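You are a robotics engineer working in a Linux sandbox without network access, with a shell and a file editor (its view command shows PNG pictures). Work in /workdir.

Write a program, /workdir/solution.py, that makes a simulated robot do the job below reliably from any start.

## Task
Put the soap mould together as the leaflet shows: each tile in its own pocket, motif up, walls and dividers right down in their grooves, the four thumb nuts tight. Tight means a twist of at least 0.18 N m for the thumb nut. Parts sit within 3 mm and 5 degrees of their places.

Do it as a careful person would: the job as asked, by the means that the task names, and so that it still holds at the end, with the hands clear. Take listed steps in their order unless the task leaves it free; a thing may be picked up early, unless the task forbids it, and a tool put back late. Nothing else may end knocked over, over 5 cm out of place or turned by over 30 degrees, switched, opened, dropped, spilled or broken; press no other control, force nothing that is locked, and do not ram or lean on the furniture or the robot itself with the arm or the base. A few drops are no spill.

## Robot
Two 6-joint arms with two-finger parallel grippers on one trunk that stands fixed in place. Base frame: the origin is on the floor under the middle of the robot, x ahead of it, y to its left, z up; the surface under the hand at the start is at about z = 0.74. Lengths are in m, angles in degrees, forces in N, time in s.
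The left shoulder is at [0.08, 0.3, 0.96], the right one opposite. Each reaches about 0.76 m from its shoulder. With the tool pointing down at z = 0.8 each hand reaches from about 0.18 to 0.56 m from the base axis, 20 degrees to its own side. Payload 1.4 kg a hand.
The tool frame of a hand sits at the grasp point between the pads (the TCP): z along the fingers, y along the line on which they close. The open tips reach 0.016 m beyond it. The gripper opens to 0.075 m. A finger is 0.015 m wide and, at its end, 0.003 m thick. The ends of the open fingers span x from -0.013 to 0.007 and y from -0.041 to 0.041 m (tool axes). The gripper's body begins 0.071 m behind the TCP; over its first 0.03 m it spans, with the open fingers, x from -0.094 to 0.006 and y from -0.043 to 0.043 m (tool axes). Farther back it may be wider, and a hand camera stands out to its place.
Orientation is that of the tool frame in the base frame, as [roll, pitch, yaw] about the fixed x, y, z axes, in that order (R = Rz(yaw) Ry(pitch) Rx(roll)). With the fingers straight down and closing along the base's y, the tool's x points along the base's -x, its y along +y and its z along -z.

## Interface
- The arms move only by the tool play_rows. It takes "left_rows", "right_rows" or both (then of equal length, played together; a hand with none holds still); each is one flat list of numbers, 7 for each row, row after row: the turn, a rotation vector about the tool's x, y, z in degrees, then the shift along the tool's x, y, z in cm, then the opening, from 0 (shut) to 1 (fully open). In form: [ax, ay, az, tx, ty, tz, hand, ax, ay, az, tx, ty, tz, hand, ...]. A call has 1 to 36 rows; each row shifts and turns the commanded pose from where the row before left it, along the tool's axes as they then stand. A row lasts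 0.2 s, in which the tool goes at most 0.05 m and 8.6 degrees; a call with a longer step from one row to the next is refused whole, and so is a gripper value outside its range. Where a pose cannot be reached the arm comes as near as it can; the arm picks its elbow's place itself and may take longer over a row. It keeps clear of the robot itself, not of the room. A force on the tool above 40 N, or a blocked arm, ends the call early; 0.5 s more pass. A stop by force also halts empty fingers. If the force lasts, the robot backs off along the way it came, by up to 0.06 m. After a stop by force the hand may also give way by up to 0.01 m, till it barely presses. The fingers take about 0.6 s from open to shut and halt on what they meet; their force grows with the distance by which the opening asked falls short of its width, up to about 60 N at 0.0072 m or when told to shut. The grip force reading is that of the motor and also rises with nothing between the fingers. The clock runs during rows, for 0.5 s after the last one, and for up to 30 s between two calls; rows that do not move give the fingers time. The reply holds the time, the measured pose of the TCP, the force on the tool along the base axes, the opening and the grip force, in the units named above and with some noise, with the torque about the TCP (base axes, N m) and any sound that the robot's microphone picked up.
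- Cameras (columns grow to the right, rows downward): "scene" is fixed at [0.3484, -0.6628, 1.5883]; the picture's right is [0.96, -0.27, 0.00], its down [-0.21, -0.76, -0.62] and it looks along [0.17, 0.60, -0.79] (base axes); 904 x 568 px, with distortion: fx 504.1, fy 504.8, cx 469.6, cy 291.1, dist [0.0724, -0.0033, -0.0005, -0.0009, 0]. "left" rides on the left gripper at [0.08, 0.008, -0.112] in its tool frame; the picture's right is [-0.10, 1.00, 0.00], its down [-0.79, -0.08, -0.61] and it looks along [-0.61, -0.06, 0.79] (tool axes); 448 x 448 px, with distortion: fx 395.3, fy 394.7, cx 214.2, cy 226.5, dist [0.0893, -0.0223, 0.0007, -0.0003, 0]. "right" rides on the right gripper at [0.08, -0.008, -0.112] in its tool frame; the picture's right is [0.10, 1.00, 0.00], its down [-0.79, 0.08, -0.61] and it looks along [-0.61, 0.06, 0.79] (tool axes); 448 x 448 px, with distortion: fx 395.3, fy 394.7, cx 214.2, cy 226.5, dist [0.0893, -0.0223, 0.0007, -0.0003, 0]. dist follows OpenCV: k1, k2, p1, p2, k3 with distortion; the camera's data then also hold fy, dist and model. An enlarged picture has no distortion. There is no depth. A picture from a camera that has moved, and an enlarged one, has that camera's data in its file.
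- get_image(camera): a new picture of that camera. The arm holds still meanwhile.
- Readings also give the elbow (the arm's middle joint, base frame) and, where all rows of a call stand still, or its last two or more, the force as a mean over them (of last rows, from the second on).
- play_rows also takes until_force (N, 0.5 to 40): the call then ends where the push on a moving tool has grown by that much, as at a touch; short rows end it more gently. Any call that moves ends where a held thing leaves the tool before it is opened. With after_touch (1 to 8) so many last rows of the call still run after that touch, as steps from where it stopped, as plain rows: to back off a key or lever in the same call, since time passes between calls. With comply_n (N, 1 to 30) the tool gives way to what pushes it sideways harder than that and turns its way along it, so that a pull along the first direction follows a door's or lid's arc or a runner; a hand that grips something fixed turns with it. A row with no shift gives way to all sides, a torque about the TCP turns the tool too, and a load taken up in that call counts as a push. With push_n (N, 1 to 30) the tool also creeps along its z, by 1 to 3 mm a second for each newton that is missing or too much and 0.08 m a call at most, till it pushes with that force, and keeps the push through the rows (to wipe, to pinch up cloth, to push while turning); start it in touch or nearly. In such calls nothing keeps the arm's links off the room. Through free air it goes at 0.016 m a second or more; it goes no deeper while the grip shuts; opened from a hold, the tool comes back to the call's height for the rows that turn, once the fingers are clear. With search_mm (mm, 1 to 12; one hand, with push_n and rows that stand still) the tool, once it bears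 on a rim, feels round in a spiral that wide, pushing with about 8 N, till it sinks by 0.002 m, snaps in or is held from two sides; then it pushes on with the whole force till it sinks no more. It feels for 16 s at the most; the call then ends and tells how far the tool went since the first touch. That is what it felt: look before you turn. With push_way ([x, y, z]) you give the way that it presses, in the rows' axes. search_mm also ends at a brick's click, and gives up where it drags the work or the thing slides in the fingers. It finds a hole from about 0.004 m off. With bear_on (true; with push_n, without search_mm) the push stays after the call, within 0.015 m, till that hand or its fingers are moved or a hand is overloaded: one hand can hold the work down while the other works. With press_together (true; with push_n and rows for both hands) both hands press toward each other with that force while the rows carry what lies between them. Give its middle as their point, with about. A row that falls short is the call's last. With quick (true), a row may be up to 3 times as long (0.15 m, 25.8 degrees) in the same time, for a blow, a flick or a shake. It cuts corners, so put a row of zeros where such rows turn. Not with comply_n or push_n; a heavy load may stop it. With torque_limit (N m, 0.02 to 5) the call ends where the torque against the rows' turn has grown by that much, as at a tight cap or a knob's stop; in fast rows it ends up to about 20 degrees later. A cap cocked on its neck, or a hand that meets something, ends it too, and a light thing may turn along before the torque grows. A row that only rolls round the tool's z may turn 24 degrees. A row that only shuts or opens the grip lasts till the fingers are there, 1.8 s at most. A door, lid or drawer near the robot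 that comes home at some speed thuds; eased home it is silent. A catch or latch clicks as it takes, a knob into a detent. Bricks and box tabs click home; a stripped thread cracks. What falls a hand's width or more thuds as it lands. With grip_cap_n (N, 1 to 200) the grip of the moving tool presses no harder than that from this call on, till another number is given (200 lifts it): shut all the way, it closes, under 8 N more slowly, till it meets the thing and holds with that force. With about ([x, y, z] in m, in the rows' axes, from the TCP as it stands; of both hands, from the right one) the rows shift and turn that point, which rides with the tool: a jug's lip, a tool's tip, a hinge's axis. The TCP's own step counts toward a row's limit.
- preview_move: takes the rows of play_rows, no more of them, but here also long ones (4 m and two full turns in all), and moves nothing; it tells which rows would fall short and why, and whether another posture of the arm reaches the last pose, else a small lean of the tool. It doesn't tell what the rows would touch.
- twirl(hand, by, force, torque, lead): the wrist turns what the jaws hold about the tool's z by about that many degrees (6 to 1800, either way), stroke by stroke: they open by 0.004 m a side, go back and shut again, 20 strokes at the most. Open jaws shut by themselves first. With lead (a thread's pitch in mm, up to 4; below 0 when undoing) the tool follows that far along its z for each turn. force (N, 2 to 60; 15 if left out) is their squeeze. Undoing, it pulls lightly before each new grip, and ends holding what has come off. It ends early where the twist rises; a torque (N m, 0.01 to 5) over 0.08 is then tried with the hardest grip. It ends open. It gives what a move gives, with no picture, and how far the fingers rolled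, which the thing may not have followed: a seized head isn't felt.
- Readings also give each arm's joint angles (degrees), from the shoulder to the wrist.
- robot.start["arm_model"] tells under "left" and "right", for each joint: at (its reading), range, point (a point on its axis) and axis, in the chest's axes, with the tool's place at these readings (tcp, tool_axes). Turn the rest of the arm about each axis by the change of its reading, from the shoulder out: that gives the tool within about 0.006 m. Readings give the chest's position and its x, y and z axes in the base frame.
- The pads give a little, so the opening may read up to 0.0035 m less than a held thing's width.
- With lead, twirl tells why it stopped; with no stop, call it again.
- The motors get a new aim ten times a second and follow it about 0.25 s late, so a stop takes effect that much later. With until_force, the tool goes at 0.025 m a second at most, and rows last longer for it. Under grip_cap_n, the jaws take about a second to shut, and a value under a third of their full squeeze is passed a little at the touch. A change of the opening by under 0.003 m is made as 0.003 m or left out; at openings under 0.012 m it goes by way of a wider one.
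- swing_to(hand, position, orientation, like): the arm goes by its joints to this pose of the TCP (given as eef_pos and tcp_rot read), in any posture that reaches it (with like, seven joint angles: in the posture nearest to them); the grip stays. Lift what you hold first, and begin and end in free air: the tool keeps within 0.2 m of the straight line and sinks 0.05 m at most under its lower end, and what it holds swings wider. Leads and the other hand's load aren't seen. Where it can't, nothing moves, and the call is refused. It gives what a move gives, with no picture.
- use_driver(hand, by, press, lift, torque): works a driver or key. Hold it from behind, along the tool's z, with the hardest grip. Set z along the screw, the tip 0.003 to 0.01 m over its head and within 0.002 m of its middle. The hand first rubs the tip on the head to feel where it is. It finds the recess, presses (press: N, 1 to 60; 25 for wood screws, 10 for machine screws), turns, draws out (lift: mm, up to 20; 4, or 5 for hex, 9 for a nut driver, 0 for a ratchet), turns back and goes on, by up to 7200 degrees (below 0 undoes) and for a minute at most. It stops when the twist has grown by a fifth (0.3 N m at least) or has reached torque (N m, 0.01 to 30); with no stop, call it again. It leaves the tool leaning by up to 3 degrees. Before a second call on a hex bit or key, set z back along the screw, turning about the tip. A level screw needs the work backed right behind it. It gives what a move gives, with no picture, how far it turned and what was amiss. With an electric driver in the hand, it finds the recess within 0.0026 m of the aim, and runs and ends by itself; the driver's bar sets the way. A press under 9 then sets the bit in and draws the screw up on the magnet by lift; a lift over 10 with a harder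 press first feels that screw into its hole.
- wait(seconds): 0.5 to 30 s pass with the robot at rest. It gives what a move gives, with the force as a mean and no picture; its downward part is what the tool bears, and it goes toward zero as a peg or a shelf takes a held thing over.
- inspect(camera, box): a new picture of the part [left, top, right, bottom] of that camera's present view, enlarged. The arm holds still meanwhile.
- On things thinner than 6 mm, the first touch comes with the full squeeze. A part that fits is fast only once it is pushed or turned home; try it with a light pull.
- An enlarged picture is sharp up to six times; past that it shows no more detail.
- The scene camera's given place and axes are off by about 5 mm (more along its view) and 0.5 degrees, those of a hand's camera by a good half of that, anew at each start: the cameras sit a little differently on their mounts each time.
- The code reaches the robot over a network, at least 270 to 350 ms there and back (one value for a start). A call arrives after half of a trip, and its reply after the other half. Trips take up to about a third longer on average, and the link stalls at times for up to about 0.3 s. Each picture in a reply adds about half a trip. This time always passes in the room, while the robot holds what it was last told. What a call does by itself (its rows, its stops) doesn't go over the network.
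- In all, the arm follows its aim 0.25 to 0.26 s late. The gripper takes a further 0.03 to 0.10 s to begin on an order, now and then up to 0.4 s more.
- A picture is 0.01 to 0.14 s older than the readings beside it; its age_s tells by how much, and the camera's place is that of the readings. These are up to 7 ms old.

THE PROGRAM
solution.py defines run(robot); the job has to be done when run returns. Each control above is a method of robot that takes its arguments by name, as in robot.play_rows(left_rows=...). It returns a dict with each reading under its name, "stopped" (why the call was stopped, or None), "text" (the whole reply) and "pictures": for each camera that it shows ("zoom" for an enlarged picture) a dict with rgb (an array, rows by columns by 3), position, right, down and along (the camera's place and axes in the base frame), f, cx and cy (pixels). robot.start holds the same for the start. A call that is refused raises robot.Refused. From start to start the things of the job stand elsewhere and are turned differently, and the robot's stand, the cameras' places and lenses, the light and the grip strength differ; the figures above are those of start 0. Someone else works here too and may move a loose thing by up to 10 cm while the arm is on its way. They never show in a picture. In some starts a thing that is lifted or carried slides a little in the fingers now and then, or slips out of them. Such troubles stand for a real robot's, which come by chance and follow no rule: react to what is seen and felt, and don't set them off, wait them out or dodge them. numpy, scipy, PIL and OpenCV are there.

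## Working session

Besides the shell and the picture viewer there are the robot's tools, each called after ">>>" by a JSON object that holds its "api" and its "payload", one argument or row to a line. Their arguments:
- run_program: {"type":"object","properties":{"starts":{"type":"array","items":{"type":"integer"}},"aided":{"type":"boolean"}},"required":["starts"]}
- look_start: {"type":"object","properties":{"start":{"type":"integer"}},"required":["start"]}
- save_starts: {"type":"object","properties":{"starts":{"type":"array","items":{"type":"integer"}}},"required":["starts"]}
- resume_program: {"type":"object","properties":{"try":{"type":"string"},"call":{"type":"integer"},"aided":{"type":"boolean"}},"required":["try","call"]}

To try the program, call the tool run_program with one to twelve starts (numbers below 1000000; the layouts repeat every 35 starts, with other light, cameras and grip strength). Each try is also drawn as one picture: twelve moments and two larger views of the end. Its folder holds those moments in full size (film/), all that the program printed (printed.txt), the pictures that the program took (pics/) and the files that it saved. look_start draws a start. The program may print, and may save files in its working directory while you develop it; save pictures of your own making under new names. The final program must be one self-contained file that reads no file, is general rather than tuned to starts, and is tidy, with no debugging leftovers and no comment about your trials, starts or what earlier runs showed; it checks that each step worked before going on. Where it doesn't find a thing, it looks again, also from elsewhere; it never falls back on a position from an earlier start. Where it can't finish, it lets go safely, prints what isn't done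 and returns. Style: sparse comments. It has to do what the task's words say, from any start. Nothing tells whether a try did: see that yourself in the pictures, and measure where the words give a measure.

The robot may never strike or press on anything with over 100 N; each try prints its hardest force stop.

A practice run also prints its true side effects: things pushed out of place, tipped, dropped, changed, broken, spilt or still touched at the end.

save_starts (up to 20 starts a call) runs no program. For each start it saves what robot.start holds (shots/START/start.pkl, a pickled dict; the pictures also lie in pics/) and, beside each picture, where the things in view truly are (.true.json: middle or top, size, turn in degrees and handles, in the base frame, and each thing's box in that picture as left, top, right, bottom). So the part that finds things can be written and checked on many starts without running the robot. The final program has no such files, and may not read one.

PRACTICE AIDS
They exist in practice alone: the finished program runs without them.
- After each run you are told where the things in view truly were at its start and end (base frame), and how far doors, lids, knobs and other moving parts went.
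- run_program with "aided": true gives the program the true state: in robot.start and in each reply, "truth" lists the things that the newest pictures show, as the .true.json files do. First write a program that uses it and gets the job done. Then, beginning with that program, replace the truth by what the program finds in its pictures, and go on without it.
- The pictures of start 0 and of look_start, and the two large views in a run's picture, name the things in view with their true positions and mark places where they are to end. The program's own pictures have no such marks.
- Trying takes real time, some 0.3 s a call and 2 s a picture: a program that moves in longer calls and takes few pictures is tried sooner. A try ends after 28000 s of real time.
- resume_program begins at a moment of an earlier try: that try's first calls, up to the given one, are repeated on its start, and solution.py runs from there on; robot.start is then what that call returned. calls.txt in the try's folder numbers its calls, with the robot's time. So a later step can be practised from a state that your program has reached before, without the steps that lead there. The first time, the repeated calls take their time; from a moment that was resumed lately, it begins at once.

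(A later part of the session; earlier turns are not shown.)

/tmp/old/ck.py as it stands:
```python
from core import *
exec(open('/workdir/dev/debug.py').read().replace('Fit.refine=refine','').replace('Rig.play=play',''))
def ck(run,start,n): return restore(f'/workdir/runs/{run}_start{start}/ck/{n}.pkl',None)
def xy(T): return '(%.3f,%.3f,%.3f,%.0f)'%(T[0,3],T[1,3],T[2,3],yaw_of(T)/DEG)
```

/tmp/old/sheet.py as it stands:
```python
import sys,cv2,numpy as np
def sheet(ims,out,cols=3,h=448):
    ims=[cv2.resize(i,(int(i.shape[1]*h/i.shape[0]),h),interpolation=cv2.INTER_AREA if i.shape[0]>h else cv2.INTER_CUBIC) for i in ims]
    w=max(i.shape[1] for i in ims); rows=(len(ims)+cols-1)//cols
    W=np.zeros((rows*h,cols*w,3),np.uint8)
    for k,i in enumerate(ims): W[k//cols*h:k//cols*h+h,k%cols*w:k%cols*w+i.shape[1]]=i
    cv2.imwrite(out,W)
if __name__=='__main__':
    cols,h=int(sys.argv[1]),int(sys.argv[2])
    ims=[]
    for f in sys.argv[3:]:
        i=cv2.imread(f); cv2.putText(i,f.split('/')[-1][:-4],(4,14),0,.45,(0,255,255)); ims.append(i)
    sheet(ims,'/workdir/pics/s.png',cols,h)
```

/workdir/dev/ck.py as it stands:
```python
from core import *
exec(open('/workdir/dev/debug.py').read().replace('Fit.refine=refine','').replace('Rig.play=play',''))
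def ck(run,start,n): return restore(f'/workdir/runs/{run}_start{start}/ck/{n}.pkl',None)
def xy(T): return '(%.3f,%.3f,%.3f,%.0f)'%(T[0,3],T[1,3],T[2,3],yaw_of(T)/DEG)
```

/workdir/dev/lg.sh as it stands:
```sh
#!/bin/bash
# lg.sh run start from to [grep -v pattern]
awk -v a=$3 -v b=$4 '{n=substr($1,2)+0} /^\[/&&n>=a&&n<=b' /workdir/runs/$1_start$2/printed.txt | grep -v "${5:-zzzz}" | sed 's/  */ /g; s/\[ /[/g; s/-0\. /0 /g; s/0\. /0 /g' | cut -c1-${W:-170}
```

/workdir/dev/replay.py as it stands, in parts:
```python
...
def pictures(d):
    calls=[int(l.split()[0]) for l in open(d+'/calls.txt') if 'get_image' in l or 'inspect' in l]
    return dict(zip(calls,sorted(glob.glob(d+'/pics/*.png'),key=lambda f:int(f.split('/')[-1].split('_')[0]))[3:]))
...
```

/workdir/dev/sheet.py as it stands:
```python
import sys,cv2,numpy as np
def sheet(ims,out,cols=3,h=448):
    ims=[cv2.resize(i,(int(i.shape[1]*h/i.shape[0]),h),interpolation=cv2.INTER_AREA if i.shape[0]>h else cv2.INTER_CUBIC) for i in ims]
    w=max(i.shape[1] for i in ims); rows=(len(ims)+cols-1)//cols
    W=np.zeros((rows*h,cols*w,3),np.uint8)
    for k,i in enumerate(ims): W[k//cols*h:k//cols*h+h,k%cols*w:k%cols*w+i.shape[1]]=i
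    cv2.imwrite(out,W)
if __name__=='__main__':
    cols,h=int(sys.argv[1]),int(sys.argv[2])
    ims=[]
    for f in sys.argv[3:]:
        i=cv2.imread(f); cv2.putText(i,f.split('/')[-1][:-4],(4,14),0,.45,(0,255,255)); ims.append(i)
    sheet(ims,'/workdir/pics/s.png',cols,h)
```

```bash
cd /workdir && grep -E '^\[[0-9]+ [0-9]+s\] (>|!!|  found)|CRASH' runs/058_start238/printed.txt | cut -c1-150 | awk -F'[[ ]' '$2>400' | head -90
```

```text
[404 673s] > pick left end wall(0.409,0.392,0.740,-78) cost 2.9 lean 0 tilt 30 at -7 open 30
[412 683s] > place left slot end wall (-0.089,0.000,0.020,-90)
[413 692s] !! in place the end wall slipped out of the fingers
[413 692s] > recover
[413 692s] > lose end wall(0.421,0.388,0.846,-76)
[413 692s] > search
[419 706s]   found end wall(0.360,0.377,0.746,-74) LOST []
[419 706s] > scrutinise end wall(0.360,0.377,0.746,-74)
[419 706s] > bring end wall(0.360,0.377,0.746,-74) slot end wall
[419 706s] > draw_near end wall(0.360,0.377,0.746,-74)
[419 707s] > hand_over left end wall(0.360,0.377,0.746,-74) cost 0.4 lean 0 tilt 90 at -16 open 68 right end wall(0.360,0.377,0.746,-74) cost 0.4 lean
[419 707s] > pick left end wall(0.360,0.377,0.746,-74) cost 0.4 lean 0 tilt 90 at -16 open 68
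[444 750s] > place right slot end wall (-0.089,0.000,0.020,-90)
[464 789s] > draw_near long divider(0.506,0.367,0.746,-73)
[464 789s] > pick left long divider(0.506,0.367,0.746,-73) cost 0.1 lean 0 tilt 10 at -2 open 23
[475 799s] > place left slot long divider (0.000,0.000,0.020,180)
[518 967s] !! in place the long divider does not go home
[518 967s] > recover
[521 978s] > place left slot long divider (0.000,0.000,0.020,180)
[561 1122s] !! in place the left arm cannot reach there
[561 1122s] > recover
[563 1136s] > put_down left (0.409,0.222,0.740,-29) 
[569 1150s] > pick left long divider(0.408,0.222,0.740,-29) cost 0.1 lean 0 tilt 10 at -2 open 23
[576 1155s] > place left slot long divider (0.000,0.000,0.020,180)
[622 1308s] !! in place the long divider does not go home
[622 1308s] > recover
[626 1325s] > place left slot long divider (0.000,0.000,0.020,180)
[672 1474s] !! in place the long divider does not go home
[672 1474s] > recover
[674 1487s] > put_down left (0.459,0.207,0.740,-8) 
[680 1499s] > pick left long divider(0.459,0.206,0.740,-8) cost 0.1 lean 0 tilt 10 at -2 open 23
[687 1504s] > place left slot long divider (0.000,0.000,0.020,180)
[730 1677s] !! in place the long divider does not go home
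[730 1677s] > recover
[733 1698s] > place left slot long divider (0.000,0.000,0.020,180)
[776 1845s] !! in place the long divider does not go home
[776 1845s] > recover
[779 1861s] > place left slot long divider (0.000,0.000,0.020,180)
[822 2008s] !! in place the long divider does not go home
[822 2008s] > recover
[825 2020s] > put_down left (0.436,0.199,0.740,-7) 
[832 2032s] > lose long divider(0.415,0.207,0.740,-7)
[832 2032s] > lose long divider(0.415,0.207,0.740,-7)
[832 2032s] !! in put_down the long divider is not where it was
[832 2032s] > recover
[833 2032s] > search
[839 2041s]   found long divider(0.435,0.199,0.742,173) LOST []
[839 2041s] > scrutinise long divider(0.435,0.199,0.742,173)
[839 2041s] > bring long divider(0.435,0.199,0.742,173) slot long divider
[839 2041s] > draw_near long divider(0.435,0.199,0.742,173)
[839 2042s] > hand_over left long divider(0.435,0.199,0.742,173) cost 0.8 lean 0 tilt 90 at -15 open 68 right long divider(0.435,0.199,0.742,173) cost
[839 2042s] > pick left long divider(0.435,0.199,0.742,173) cost 0.8 lean 0 tilt 90 at -15 open 68
[861 2073s] > place right slot long divider (0.000,0.000,0.020,0)
[907 2234s] !! in place the long divider does not go home
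[907 2234s] > recover
[910 2251s] > put_down right (0.525,-0.214,0.740,7) 
[916 2261s] > pick right long divider(0.525,-0.213,0.740,7) cost 0.6 lean 0 tilt 15 at -3 open 23
[923 2266s] > place right slot long divider (0.000,0.000,0.020,0)
[966 2430s] !! in place the long divider does not go home
[966 2430s] > recover
[969 2449s] > put_down right (0.535,-0.205,0.740,9) 
```

```bash
cd /workdir && W=150 bash dev/lg.sh 058 238 440 520 'fit watch' | head -60; python dev/sheet.py 1 440 runs/058_start238/fits/0464_watch.jpg runs/058_start238/fits/0518_watch.jpg; ls runs/058_start238/fits | awk -F_ '$1>=455 && $1<=520' | tr '\n' ' '
```

```text
[444 750s] > place right slot end wall (-0.089,0.000,0.020,-90)
[451 765s] misfit [-1.3 0.1 59. -0.7 0.1 0.1] xy 1.4 z 58.9..59.2
[454 769s] misfit [0.3 -0.5 44.4 -0.3 -0.3 0 ] xy 0.5 z 43.9..44.9
[457 775s] misfit [-0.1 -0.6 35.5 0 -0.4 0.3] xy 1.1 z 35.0..36.0
[460 784s] misfit [-0.1 -0.3 0.3 0.2 0.3 0.3] xy 0.7 z -0.1..0.7
[461 787s] misfit [-0.9 0.2 -2.6 0.4 0.5 0.3] xy 1.0 z -3.3..-1.9
[464 789s] misfit [-0.1 -0.4 0 -0.1 -0.2 0.4] xy 0.9 z -0.3..0.2
[464 789s] > draw_near long divider(0.506,0.367,0.746,-73)
[464 789s] > pick left long divider(0.506,0.367,0.746,-73) cost 0.1 lean 0 tilt 10 at -2 open 23
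[467 793s] fit sight 0.89/356 rack 0.89/127 [0.7 0.6 0 0 0 -0.1] [0.1 -0.1 0.1 0.1 0 0 ]
[469 794s] fit sight 0.91/349 rack 0.88/134 [0.2 -0.1 0 0 0 0 ] [0.1 0.1 0 0.1 0 0 ]
[475 799s] > place left slot long divider (0.000,0.000,0.020,180)
[482 815s] misfit [-2.3 0.7 55.3 0.2 0.3 0.3] xy 2.4 z 54.8..55.8
[485 818s] misfit [0.5 -0.1 55.3 0.2 0 0.1] xy 0.5 z 55.2..55.4
[488 825s] misfit [0.5 0.3 50 -0.2 -0.4 0 ] xy 0.5 z 49.3..50.6
[491 833s] misfit [-0.2 -0.6 50.5 -0.1 -0.1 0.1] xy 0.8 z 50.3..50.7
[494 852s] misfit [3.4 2.2 48.4 0.2 -1.4 -0.2] xy 3.4 z 46.3..50.6
[497 862s] misfit [-3.1 -1.5 48.3 0.2 1.5 0 ] xy 3.1 z 46.0..50.7
[500 873s] misfit [-0.9 1.2 48. -0.4 -0.5 0.2] xy 1.5 z 47.3..48.8
[503 897s] misfit [-3.5 -1.9 45.8 0.1 3.3 0.1] xy 3.6 z 40.8..50.8
[506 908s] misfit [2.1 1.8 46.8 -0.6 -2.6 -0.1] xy 2.2 z 42.9..50.7
[509 921s] misfit [3.6 0.2 45.6 0.2 -3.4 0 ] xy 3.8 z 40.5..50.7
[512 946s] misfit [-4. -0.7 43. 0.8 5.3 0.1] xy 4.3 z 35.1..50.9
[515 957s] misfit [2. 1.1 46.7 -0.4 -2.6 0.1] xy 2.1 z 42.7..50.7
[518 967s] misfit [1.8 -1.2 50.4 0.3 -0.1 -0.5] xy 1.9 z 50.2..50.6
[518 967s] !! in place the long divider does not go home
[518 967s] > recover
0457_watch.jpg 0460_watch.jpg 0464_watch.jpg 0467_sight.jpg 0469_sight.jpg 0479_watch.jpg 0482_watch.jpg 0485_watch.jpg 0488_watch.jpg 0491_watch.jpg 0494_watch.jpg 0497_watch.jpg 0500_watch.jpg 0503_watch.jpg 0506_watch.jpg 0509_watch.jpg 0512_watch.jpg 0515_watch.jpg 0518_watch.jpg 
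```

```bash
cd /workdir && grep -n "def base_target" -A48 src/40_plan.py; grep -n "def drag_base" -A40 src/70_hands.py
```

```text
480:def base_target(base, needs, things, outline):
481-    """A place for the base at which the arms reach all the open slots, and the things that are in the way there."""
482-    here, yaw = planar(base.world)
483-    spots = np.r_[here, RNG.uniform((0.38, -0.09), (0.56, 0.09), (2500, 2)) @ (1, 1j)]
484-    yaws = yaw + np.r_[0, RNG.uniform(-1, 1, 2500)]
485-    cost = 4 * (spots != here) + abs(spots - here) / 0.1 + abs(yaws - yaw) / 0.5
486-    cost += (np.maximum(overhang(outline, base.shape.size, spots, yaws) - 0.012, 0) / 0.003) ** 2
487-    cost += (np.maximum(0.42 - spots.real, 0) / 0.015) ** 2
488-    for slot, detours in needs:
489-        offset, angle = planar(slot.poses[0])
490-        hard = {arm: awkwardness([arm], slot.kind, spots + offset * np.exp(1j * yaws), yaws + angle) for arm in detours}
491-        cost += np.min([hard[arm] + 5 * np.maximum(hard[arm] - 7, 0) + detours[arm] for arm in detours], 0)
492-    best = np.r_[0, np.argsort(cost)[:1000]]
493-    spots, yaws, cost = spots[best], yaws[best], cost[best]
494-    room = np.array([gaps(base.shape.size, here + s * (spots - here), yaw + s * (yaws - yaw), things) for s in np.linspace(0, 1, 9)])
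495-    blocking = (room.min(0) < np.minimum(0.01, room[0] - 0.003)) | (room[-1] < np.minimum(0.014, room[0] - 0.003))
496-    i = (cost + trouble_of_moving(things) @ blocking).argmin()
497-    return flat(spots[i].real, spots[i].imag, TABLE, yaws[i]), [t for t, b in zip(things, blocking[:, i]) if b]
498-
499-
500-def base_drag(arms, base, target, studs, opening, things):
501-    """For each hand a stud to pinch and the tool's pose there, such that together they can take the base to the target."""
502-    path = np.array([between(base.world, target, s) for s in np.linspace(0, 1, 5)])
503-    attitudes = list(itertools.product(np.arange(-60, 61, 15) * DEG, np.arange(0, 46, 7.5) * DEG))
504-    options = {arm: [] for arm in arms}
505-    for arm, stud in itertools.product(arms, studs):
506-        poses = np.array([[tip_pose(yaw, tilt, apply(B, stud), 0.007) for yaw, tilt in attitudes] for B in path])
507-        cost = strain(arm, poses, HOVER).max(0) + [(tilt / 0.4) ** 2 + (yaw + 0.15 * arm.side) ** 2 for yaw, tilt in attitudes]
508-        for i in np.argsort(cost)[:20]:
509-            if cost[i] < np.inf and all(clearance(T, hand_points(opening), things + [Thing('base', B)]) > 0.002 for T, B in zip(poses[:, i], path)):
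510-                stages = [*poses[::-2, i], *raised(poses[::4, i], 0.04)]
511-                options[arm].append((cost[i], stud, poses[0, i], [arm.limbs(arm.solve(T))[1:] + hand_things(T, opening) for T in stages]))
512-    lopsided = lambda one, other: np.hypot(*(one + other)[:2]) / 0.1
513-    for pair in sorted(itertools.product(*options.values()), key=lambda pair: pair[0][0] + pair[1][0] + lopsided(pair[0][1], pair[1][1])):
514-        (_, one, _, left), (_, other, _, right) = pair
515-        if one is not other and all(apart(a, b) > 0.018 and apart(b, a) > 0.018 for a, b in zip(left, right)):
516-            return {arm: option[1:3] for arm, option in zip(arms, pair)}
517-    return None
518-
519-
520-def free_places(part, things, outline, cost_of):
521-    """Poses on the table for a part as it lies, with room round them; the cheapest first."""
522-    F, size = stance(part)
523-    spots, yaws = RNG.uniform((0.25, -0.58), (0.58, 0.58), (3000, 2)) @ (1, 1j), RNG.uniform(-np.pi, np.pi, 3000)
524-    cost = cost_of(spots, yaws) + abs(spots - planar(F)[0]) / 0.15 + (np.maximum(0.34 - spots.real, 0) / 0.03) ** 2
525-    cost += 0.4 * wrap(yaws - yaw_of(F)) ** 2
526-    cost += (np.maximum(overhang(outline, size, spots, yaws) - 0.005, 0) / 0.004) ** 2
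527-    others = [t for t in things if t is not part]
528-    wanted = np.array([0.06 if t.kind == 'base' else 0.04 if stance(t)[1][2] > 0.03 else 0.025 for t in others])[:, None]
279:    def drag_base(self, target):
280-        """Pinches a stud, or if need be a nut, with each hand and takes the base as far towards the target as there is a way."""
281-        rig, base = self.rig, self.base
282-        height = max([0.062] + [t.T[2, 3] + t.shape.size[2] + 0.002 for t in self.riders(base) if t.kind != 'nut'])
283-        for (nuts, opening), share in itertools.product(((False, 0.026), (True, 0.042)), (1, 0.6, 0.3)):
284-            goal = between(base.world, target, share)
285-            studs = [np.r_[slot.poses[0][:2, 3], height] for slot in self.steps[-1] if nuts or not slot.part]
286-            grips = base_drag(rig.arms, base, goal, studs, opening, self.around(base, *self.riders(base)))
287-            if grips:
288-                break
289-        else:
290-            return
291-        for slot in self.steps[-1]:
292-            slot.tight &= not any(np.allclose(slot.poses[0][:2, 3], stud[:2]) for stud, _ in grips.values())
293-        self.use(rig.left)
294-        planned = base.world
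295-        at = lambda arm, B: shift(*apply(B, grips[arm][0]) - apply(planned, grips[arm][0])) @ grips[arm][1]
296-        for arm in rig.arms:
297-            self.swing(arm, raised(at(arm, base.world), 0.045), opening)
298-            self.sight(arm, base)
299-        for rise in (0.033, 0):
300-            rig.follow({arm: rig.rows_along(arm, [raised(at(arm, base.world), rise)], 0.012) for arm in rig.arms})
301-        rig.grip({arm: 0 for arm in rig.arms}, grip_cap_n=15)
302-        if not all(0.002 < arm.opening < opening - 0.015 for arm in rig.arms):
303-            raise Trouble('the fingers missed a stud')
304-        way = line(base.world, goal, 0.009, 3 * DEG)
305-        base.T = goal
306-        for poses in (way, [goal] * 2, [goal] * 2):
307-            rig.follow({arm: rig.reachable(arm, [at(arm, B) for B in poses]) for arm in rig.arms})
308-            if all(gap(arm.tool.T, at(arm, goal))[0] < 0.004 for arm in rig.arms):
309-                break
310-        rig.grip({arm: opening for arm in rig.arms})
311-        rig.follow({arm: rig.rows_along(arm, [raised(at(arm, goal), 0.045)], 0.015) for arm in rig.arms})
312-        self.sight(rig.right, base, 10)
313-
```

```bash
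cd /workdir && python - <<'E'
import sys; sys.path.insert(0,'dev')
from replay import *
P=pictures('/workdir/runs/058_start238')
ims=[cv2.resize(cv2.imread(P[n]),None,fx=1.5,fy=1.5,interpolation=cv2.INTER_CUBIC) for n in (484,485,490,491)]
cv2.imwrite('pics/s.png',np.vstack([np.hstack(ims[:2]),np.hstack(ims[2:])]))
E
```

```text
(no output)
```

View /workdir/pics/s.png

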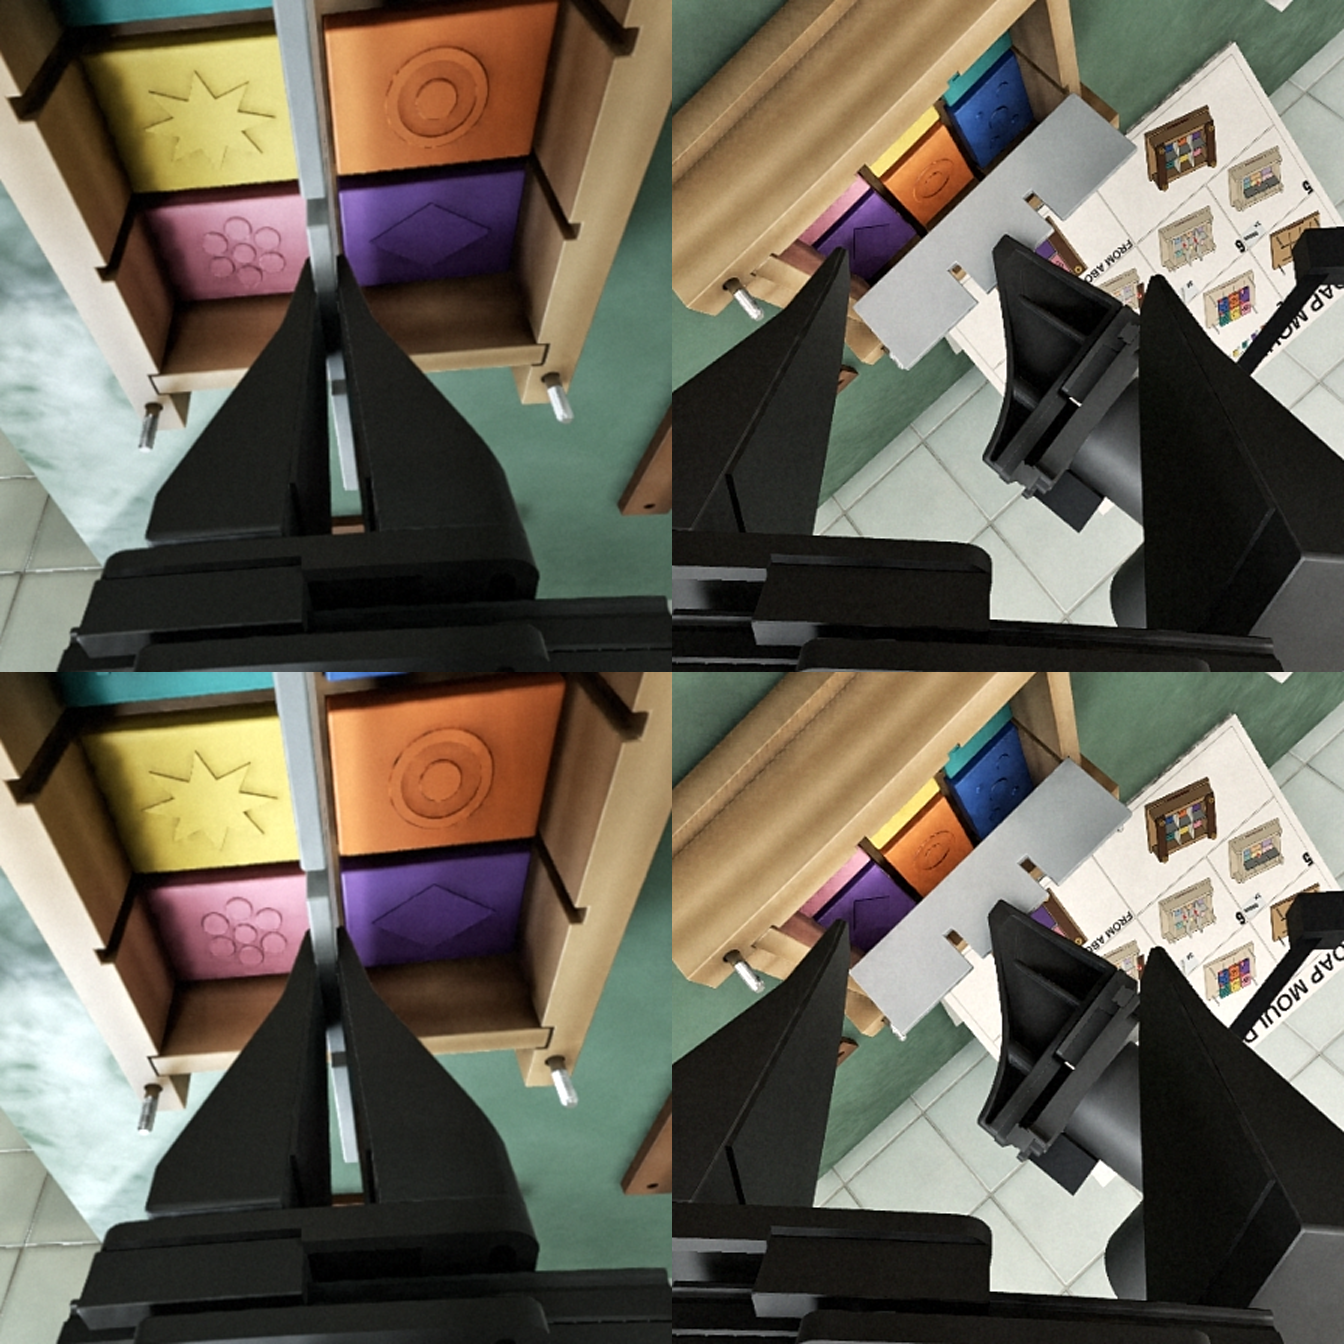

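```bash
cd /workdir && python dev/sheet.py 2 440 runs/058_start238/fits/0448_watch.jpg runs/058_start238/fits/0464_watch.jpg $(ls runs/058_start238/fits/* | awk -F/ '{split($4,a,"_"); if (a[1]>=419 && a[1]<=444) print}' | head -6); ls runs/058_start238/fits | awk -F_ '$1>=413 && $1<=464' | tr '\n' ' '; W=170 bash dev/lg.sh 058 238 413 448
```

```text
0421_sight.jpg 0423_sight.jpg 0425_sight.jpg 0435_watch.jpg 0438_watch.jpg 0448_watch.jpg 0451_watch.jpg 0454_watch.jpg 0457_watch.jpg 0460_watch.jpg 0464_watch.jpg [413 692s] STOPPED play_rows stopped in row 4 (left hand): the held thing left the tool; the commanded pose is now the measured one
[413 692s] TEXT ["left joints allow a turn about the tool's z of: [10.0, -230.0]", 'stopped in row 4 (left hand): the held thing left the tool; the commanded pose is now 
[413 692s] !! in place the end wall slipped out of the fingers
[413 692s] > recover
[413 692s] > lose end wall(0.421,0.388,0.846,-76)
[413 692s] > search
[419 706s] found end wall(0.360,0.377,0.746,-74) LOST []
[419 706s] > scrutinise end wall(0.360,0.377,0.746,-74)
[419 706s] > bring end wall(0.360,0.377,0.746,-74) slot end wall
[419 706s] > draw_near end wall(0.360,0.377,0.746,-74)
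[419 707s] > hand_over left end wall(0.360,0.377,0.746,-74) cost 0.4 lean 0 tilt 90 at -16 open 68 right end wall(0.360,0.377,0.746,-74) cost 0.4 lean 0 tilt 10 at 13 ope
[419 707s] > pick left end wall(0.360,0.377,0.746,-74) cost 0.4 lean 0 tilt 90 at -16 open 68
[421 711s] fit sight 0.93/94 end wall 0.93/94 [-0.2 0 -1.1 0 -0.3 0 ] [0 -0.1 -1.6 0 -0.1 0 ]
[423 712s] fit sight 0.93/100 end wall 0.93/100 [-0.3 0 0.1 0 0 0 ] [0.2 0 0.5 0 -0.1 0 ]
[425 713s] fit sight 0.94/96 end wall 0.94/96 [0 0 0 0 0 0.] [0 0 0.2 0 0 0 ]
[435 736s] fit watch 0.73/214 end wall 0.73/214 [0 2. 0 0 -0.2 1. ] [0.5 1.7 1.4 -0.2 0.1 -0.2]
[438 739s] fit watch 0.74/221 end wall 0.74/221 [0.2 0 0 0.1 0 0.1] [-0.1 0.3 0.2 0 0 0 ]
[444 750s] > place right slot end wall (-0.089,0.000,0.020,-90)
[448 762s] fit watch 0.81/1246 end wall 0.69/184 [2.1 -0.1 -1.9 0.1 -0.5 -0.2]|base 0.85/232 [1. -2.9 0 0 0 0.2] [-2.6 -1.3 -0.3 0.2 -0.2 0.2] [1.8 -2.9 1.1 0.5 0.1 -0.3]
```

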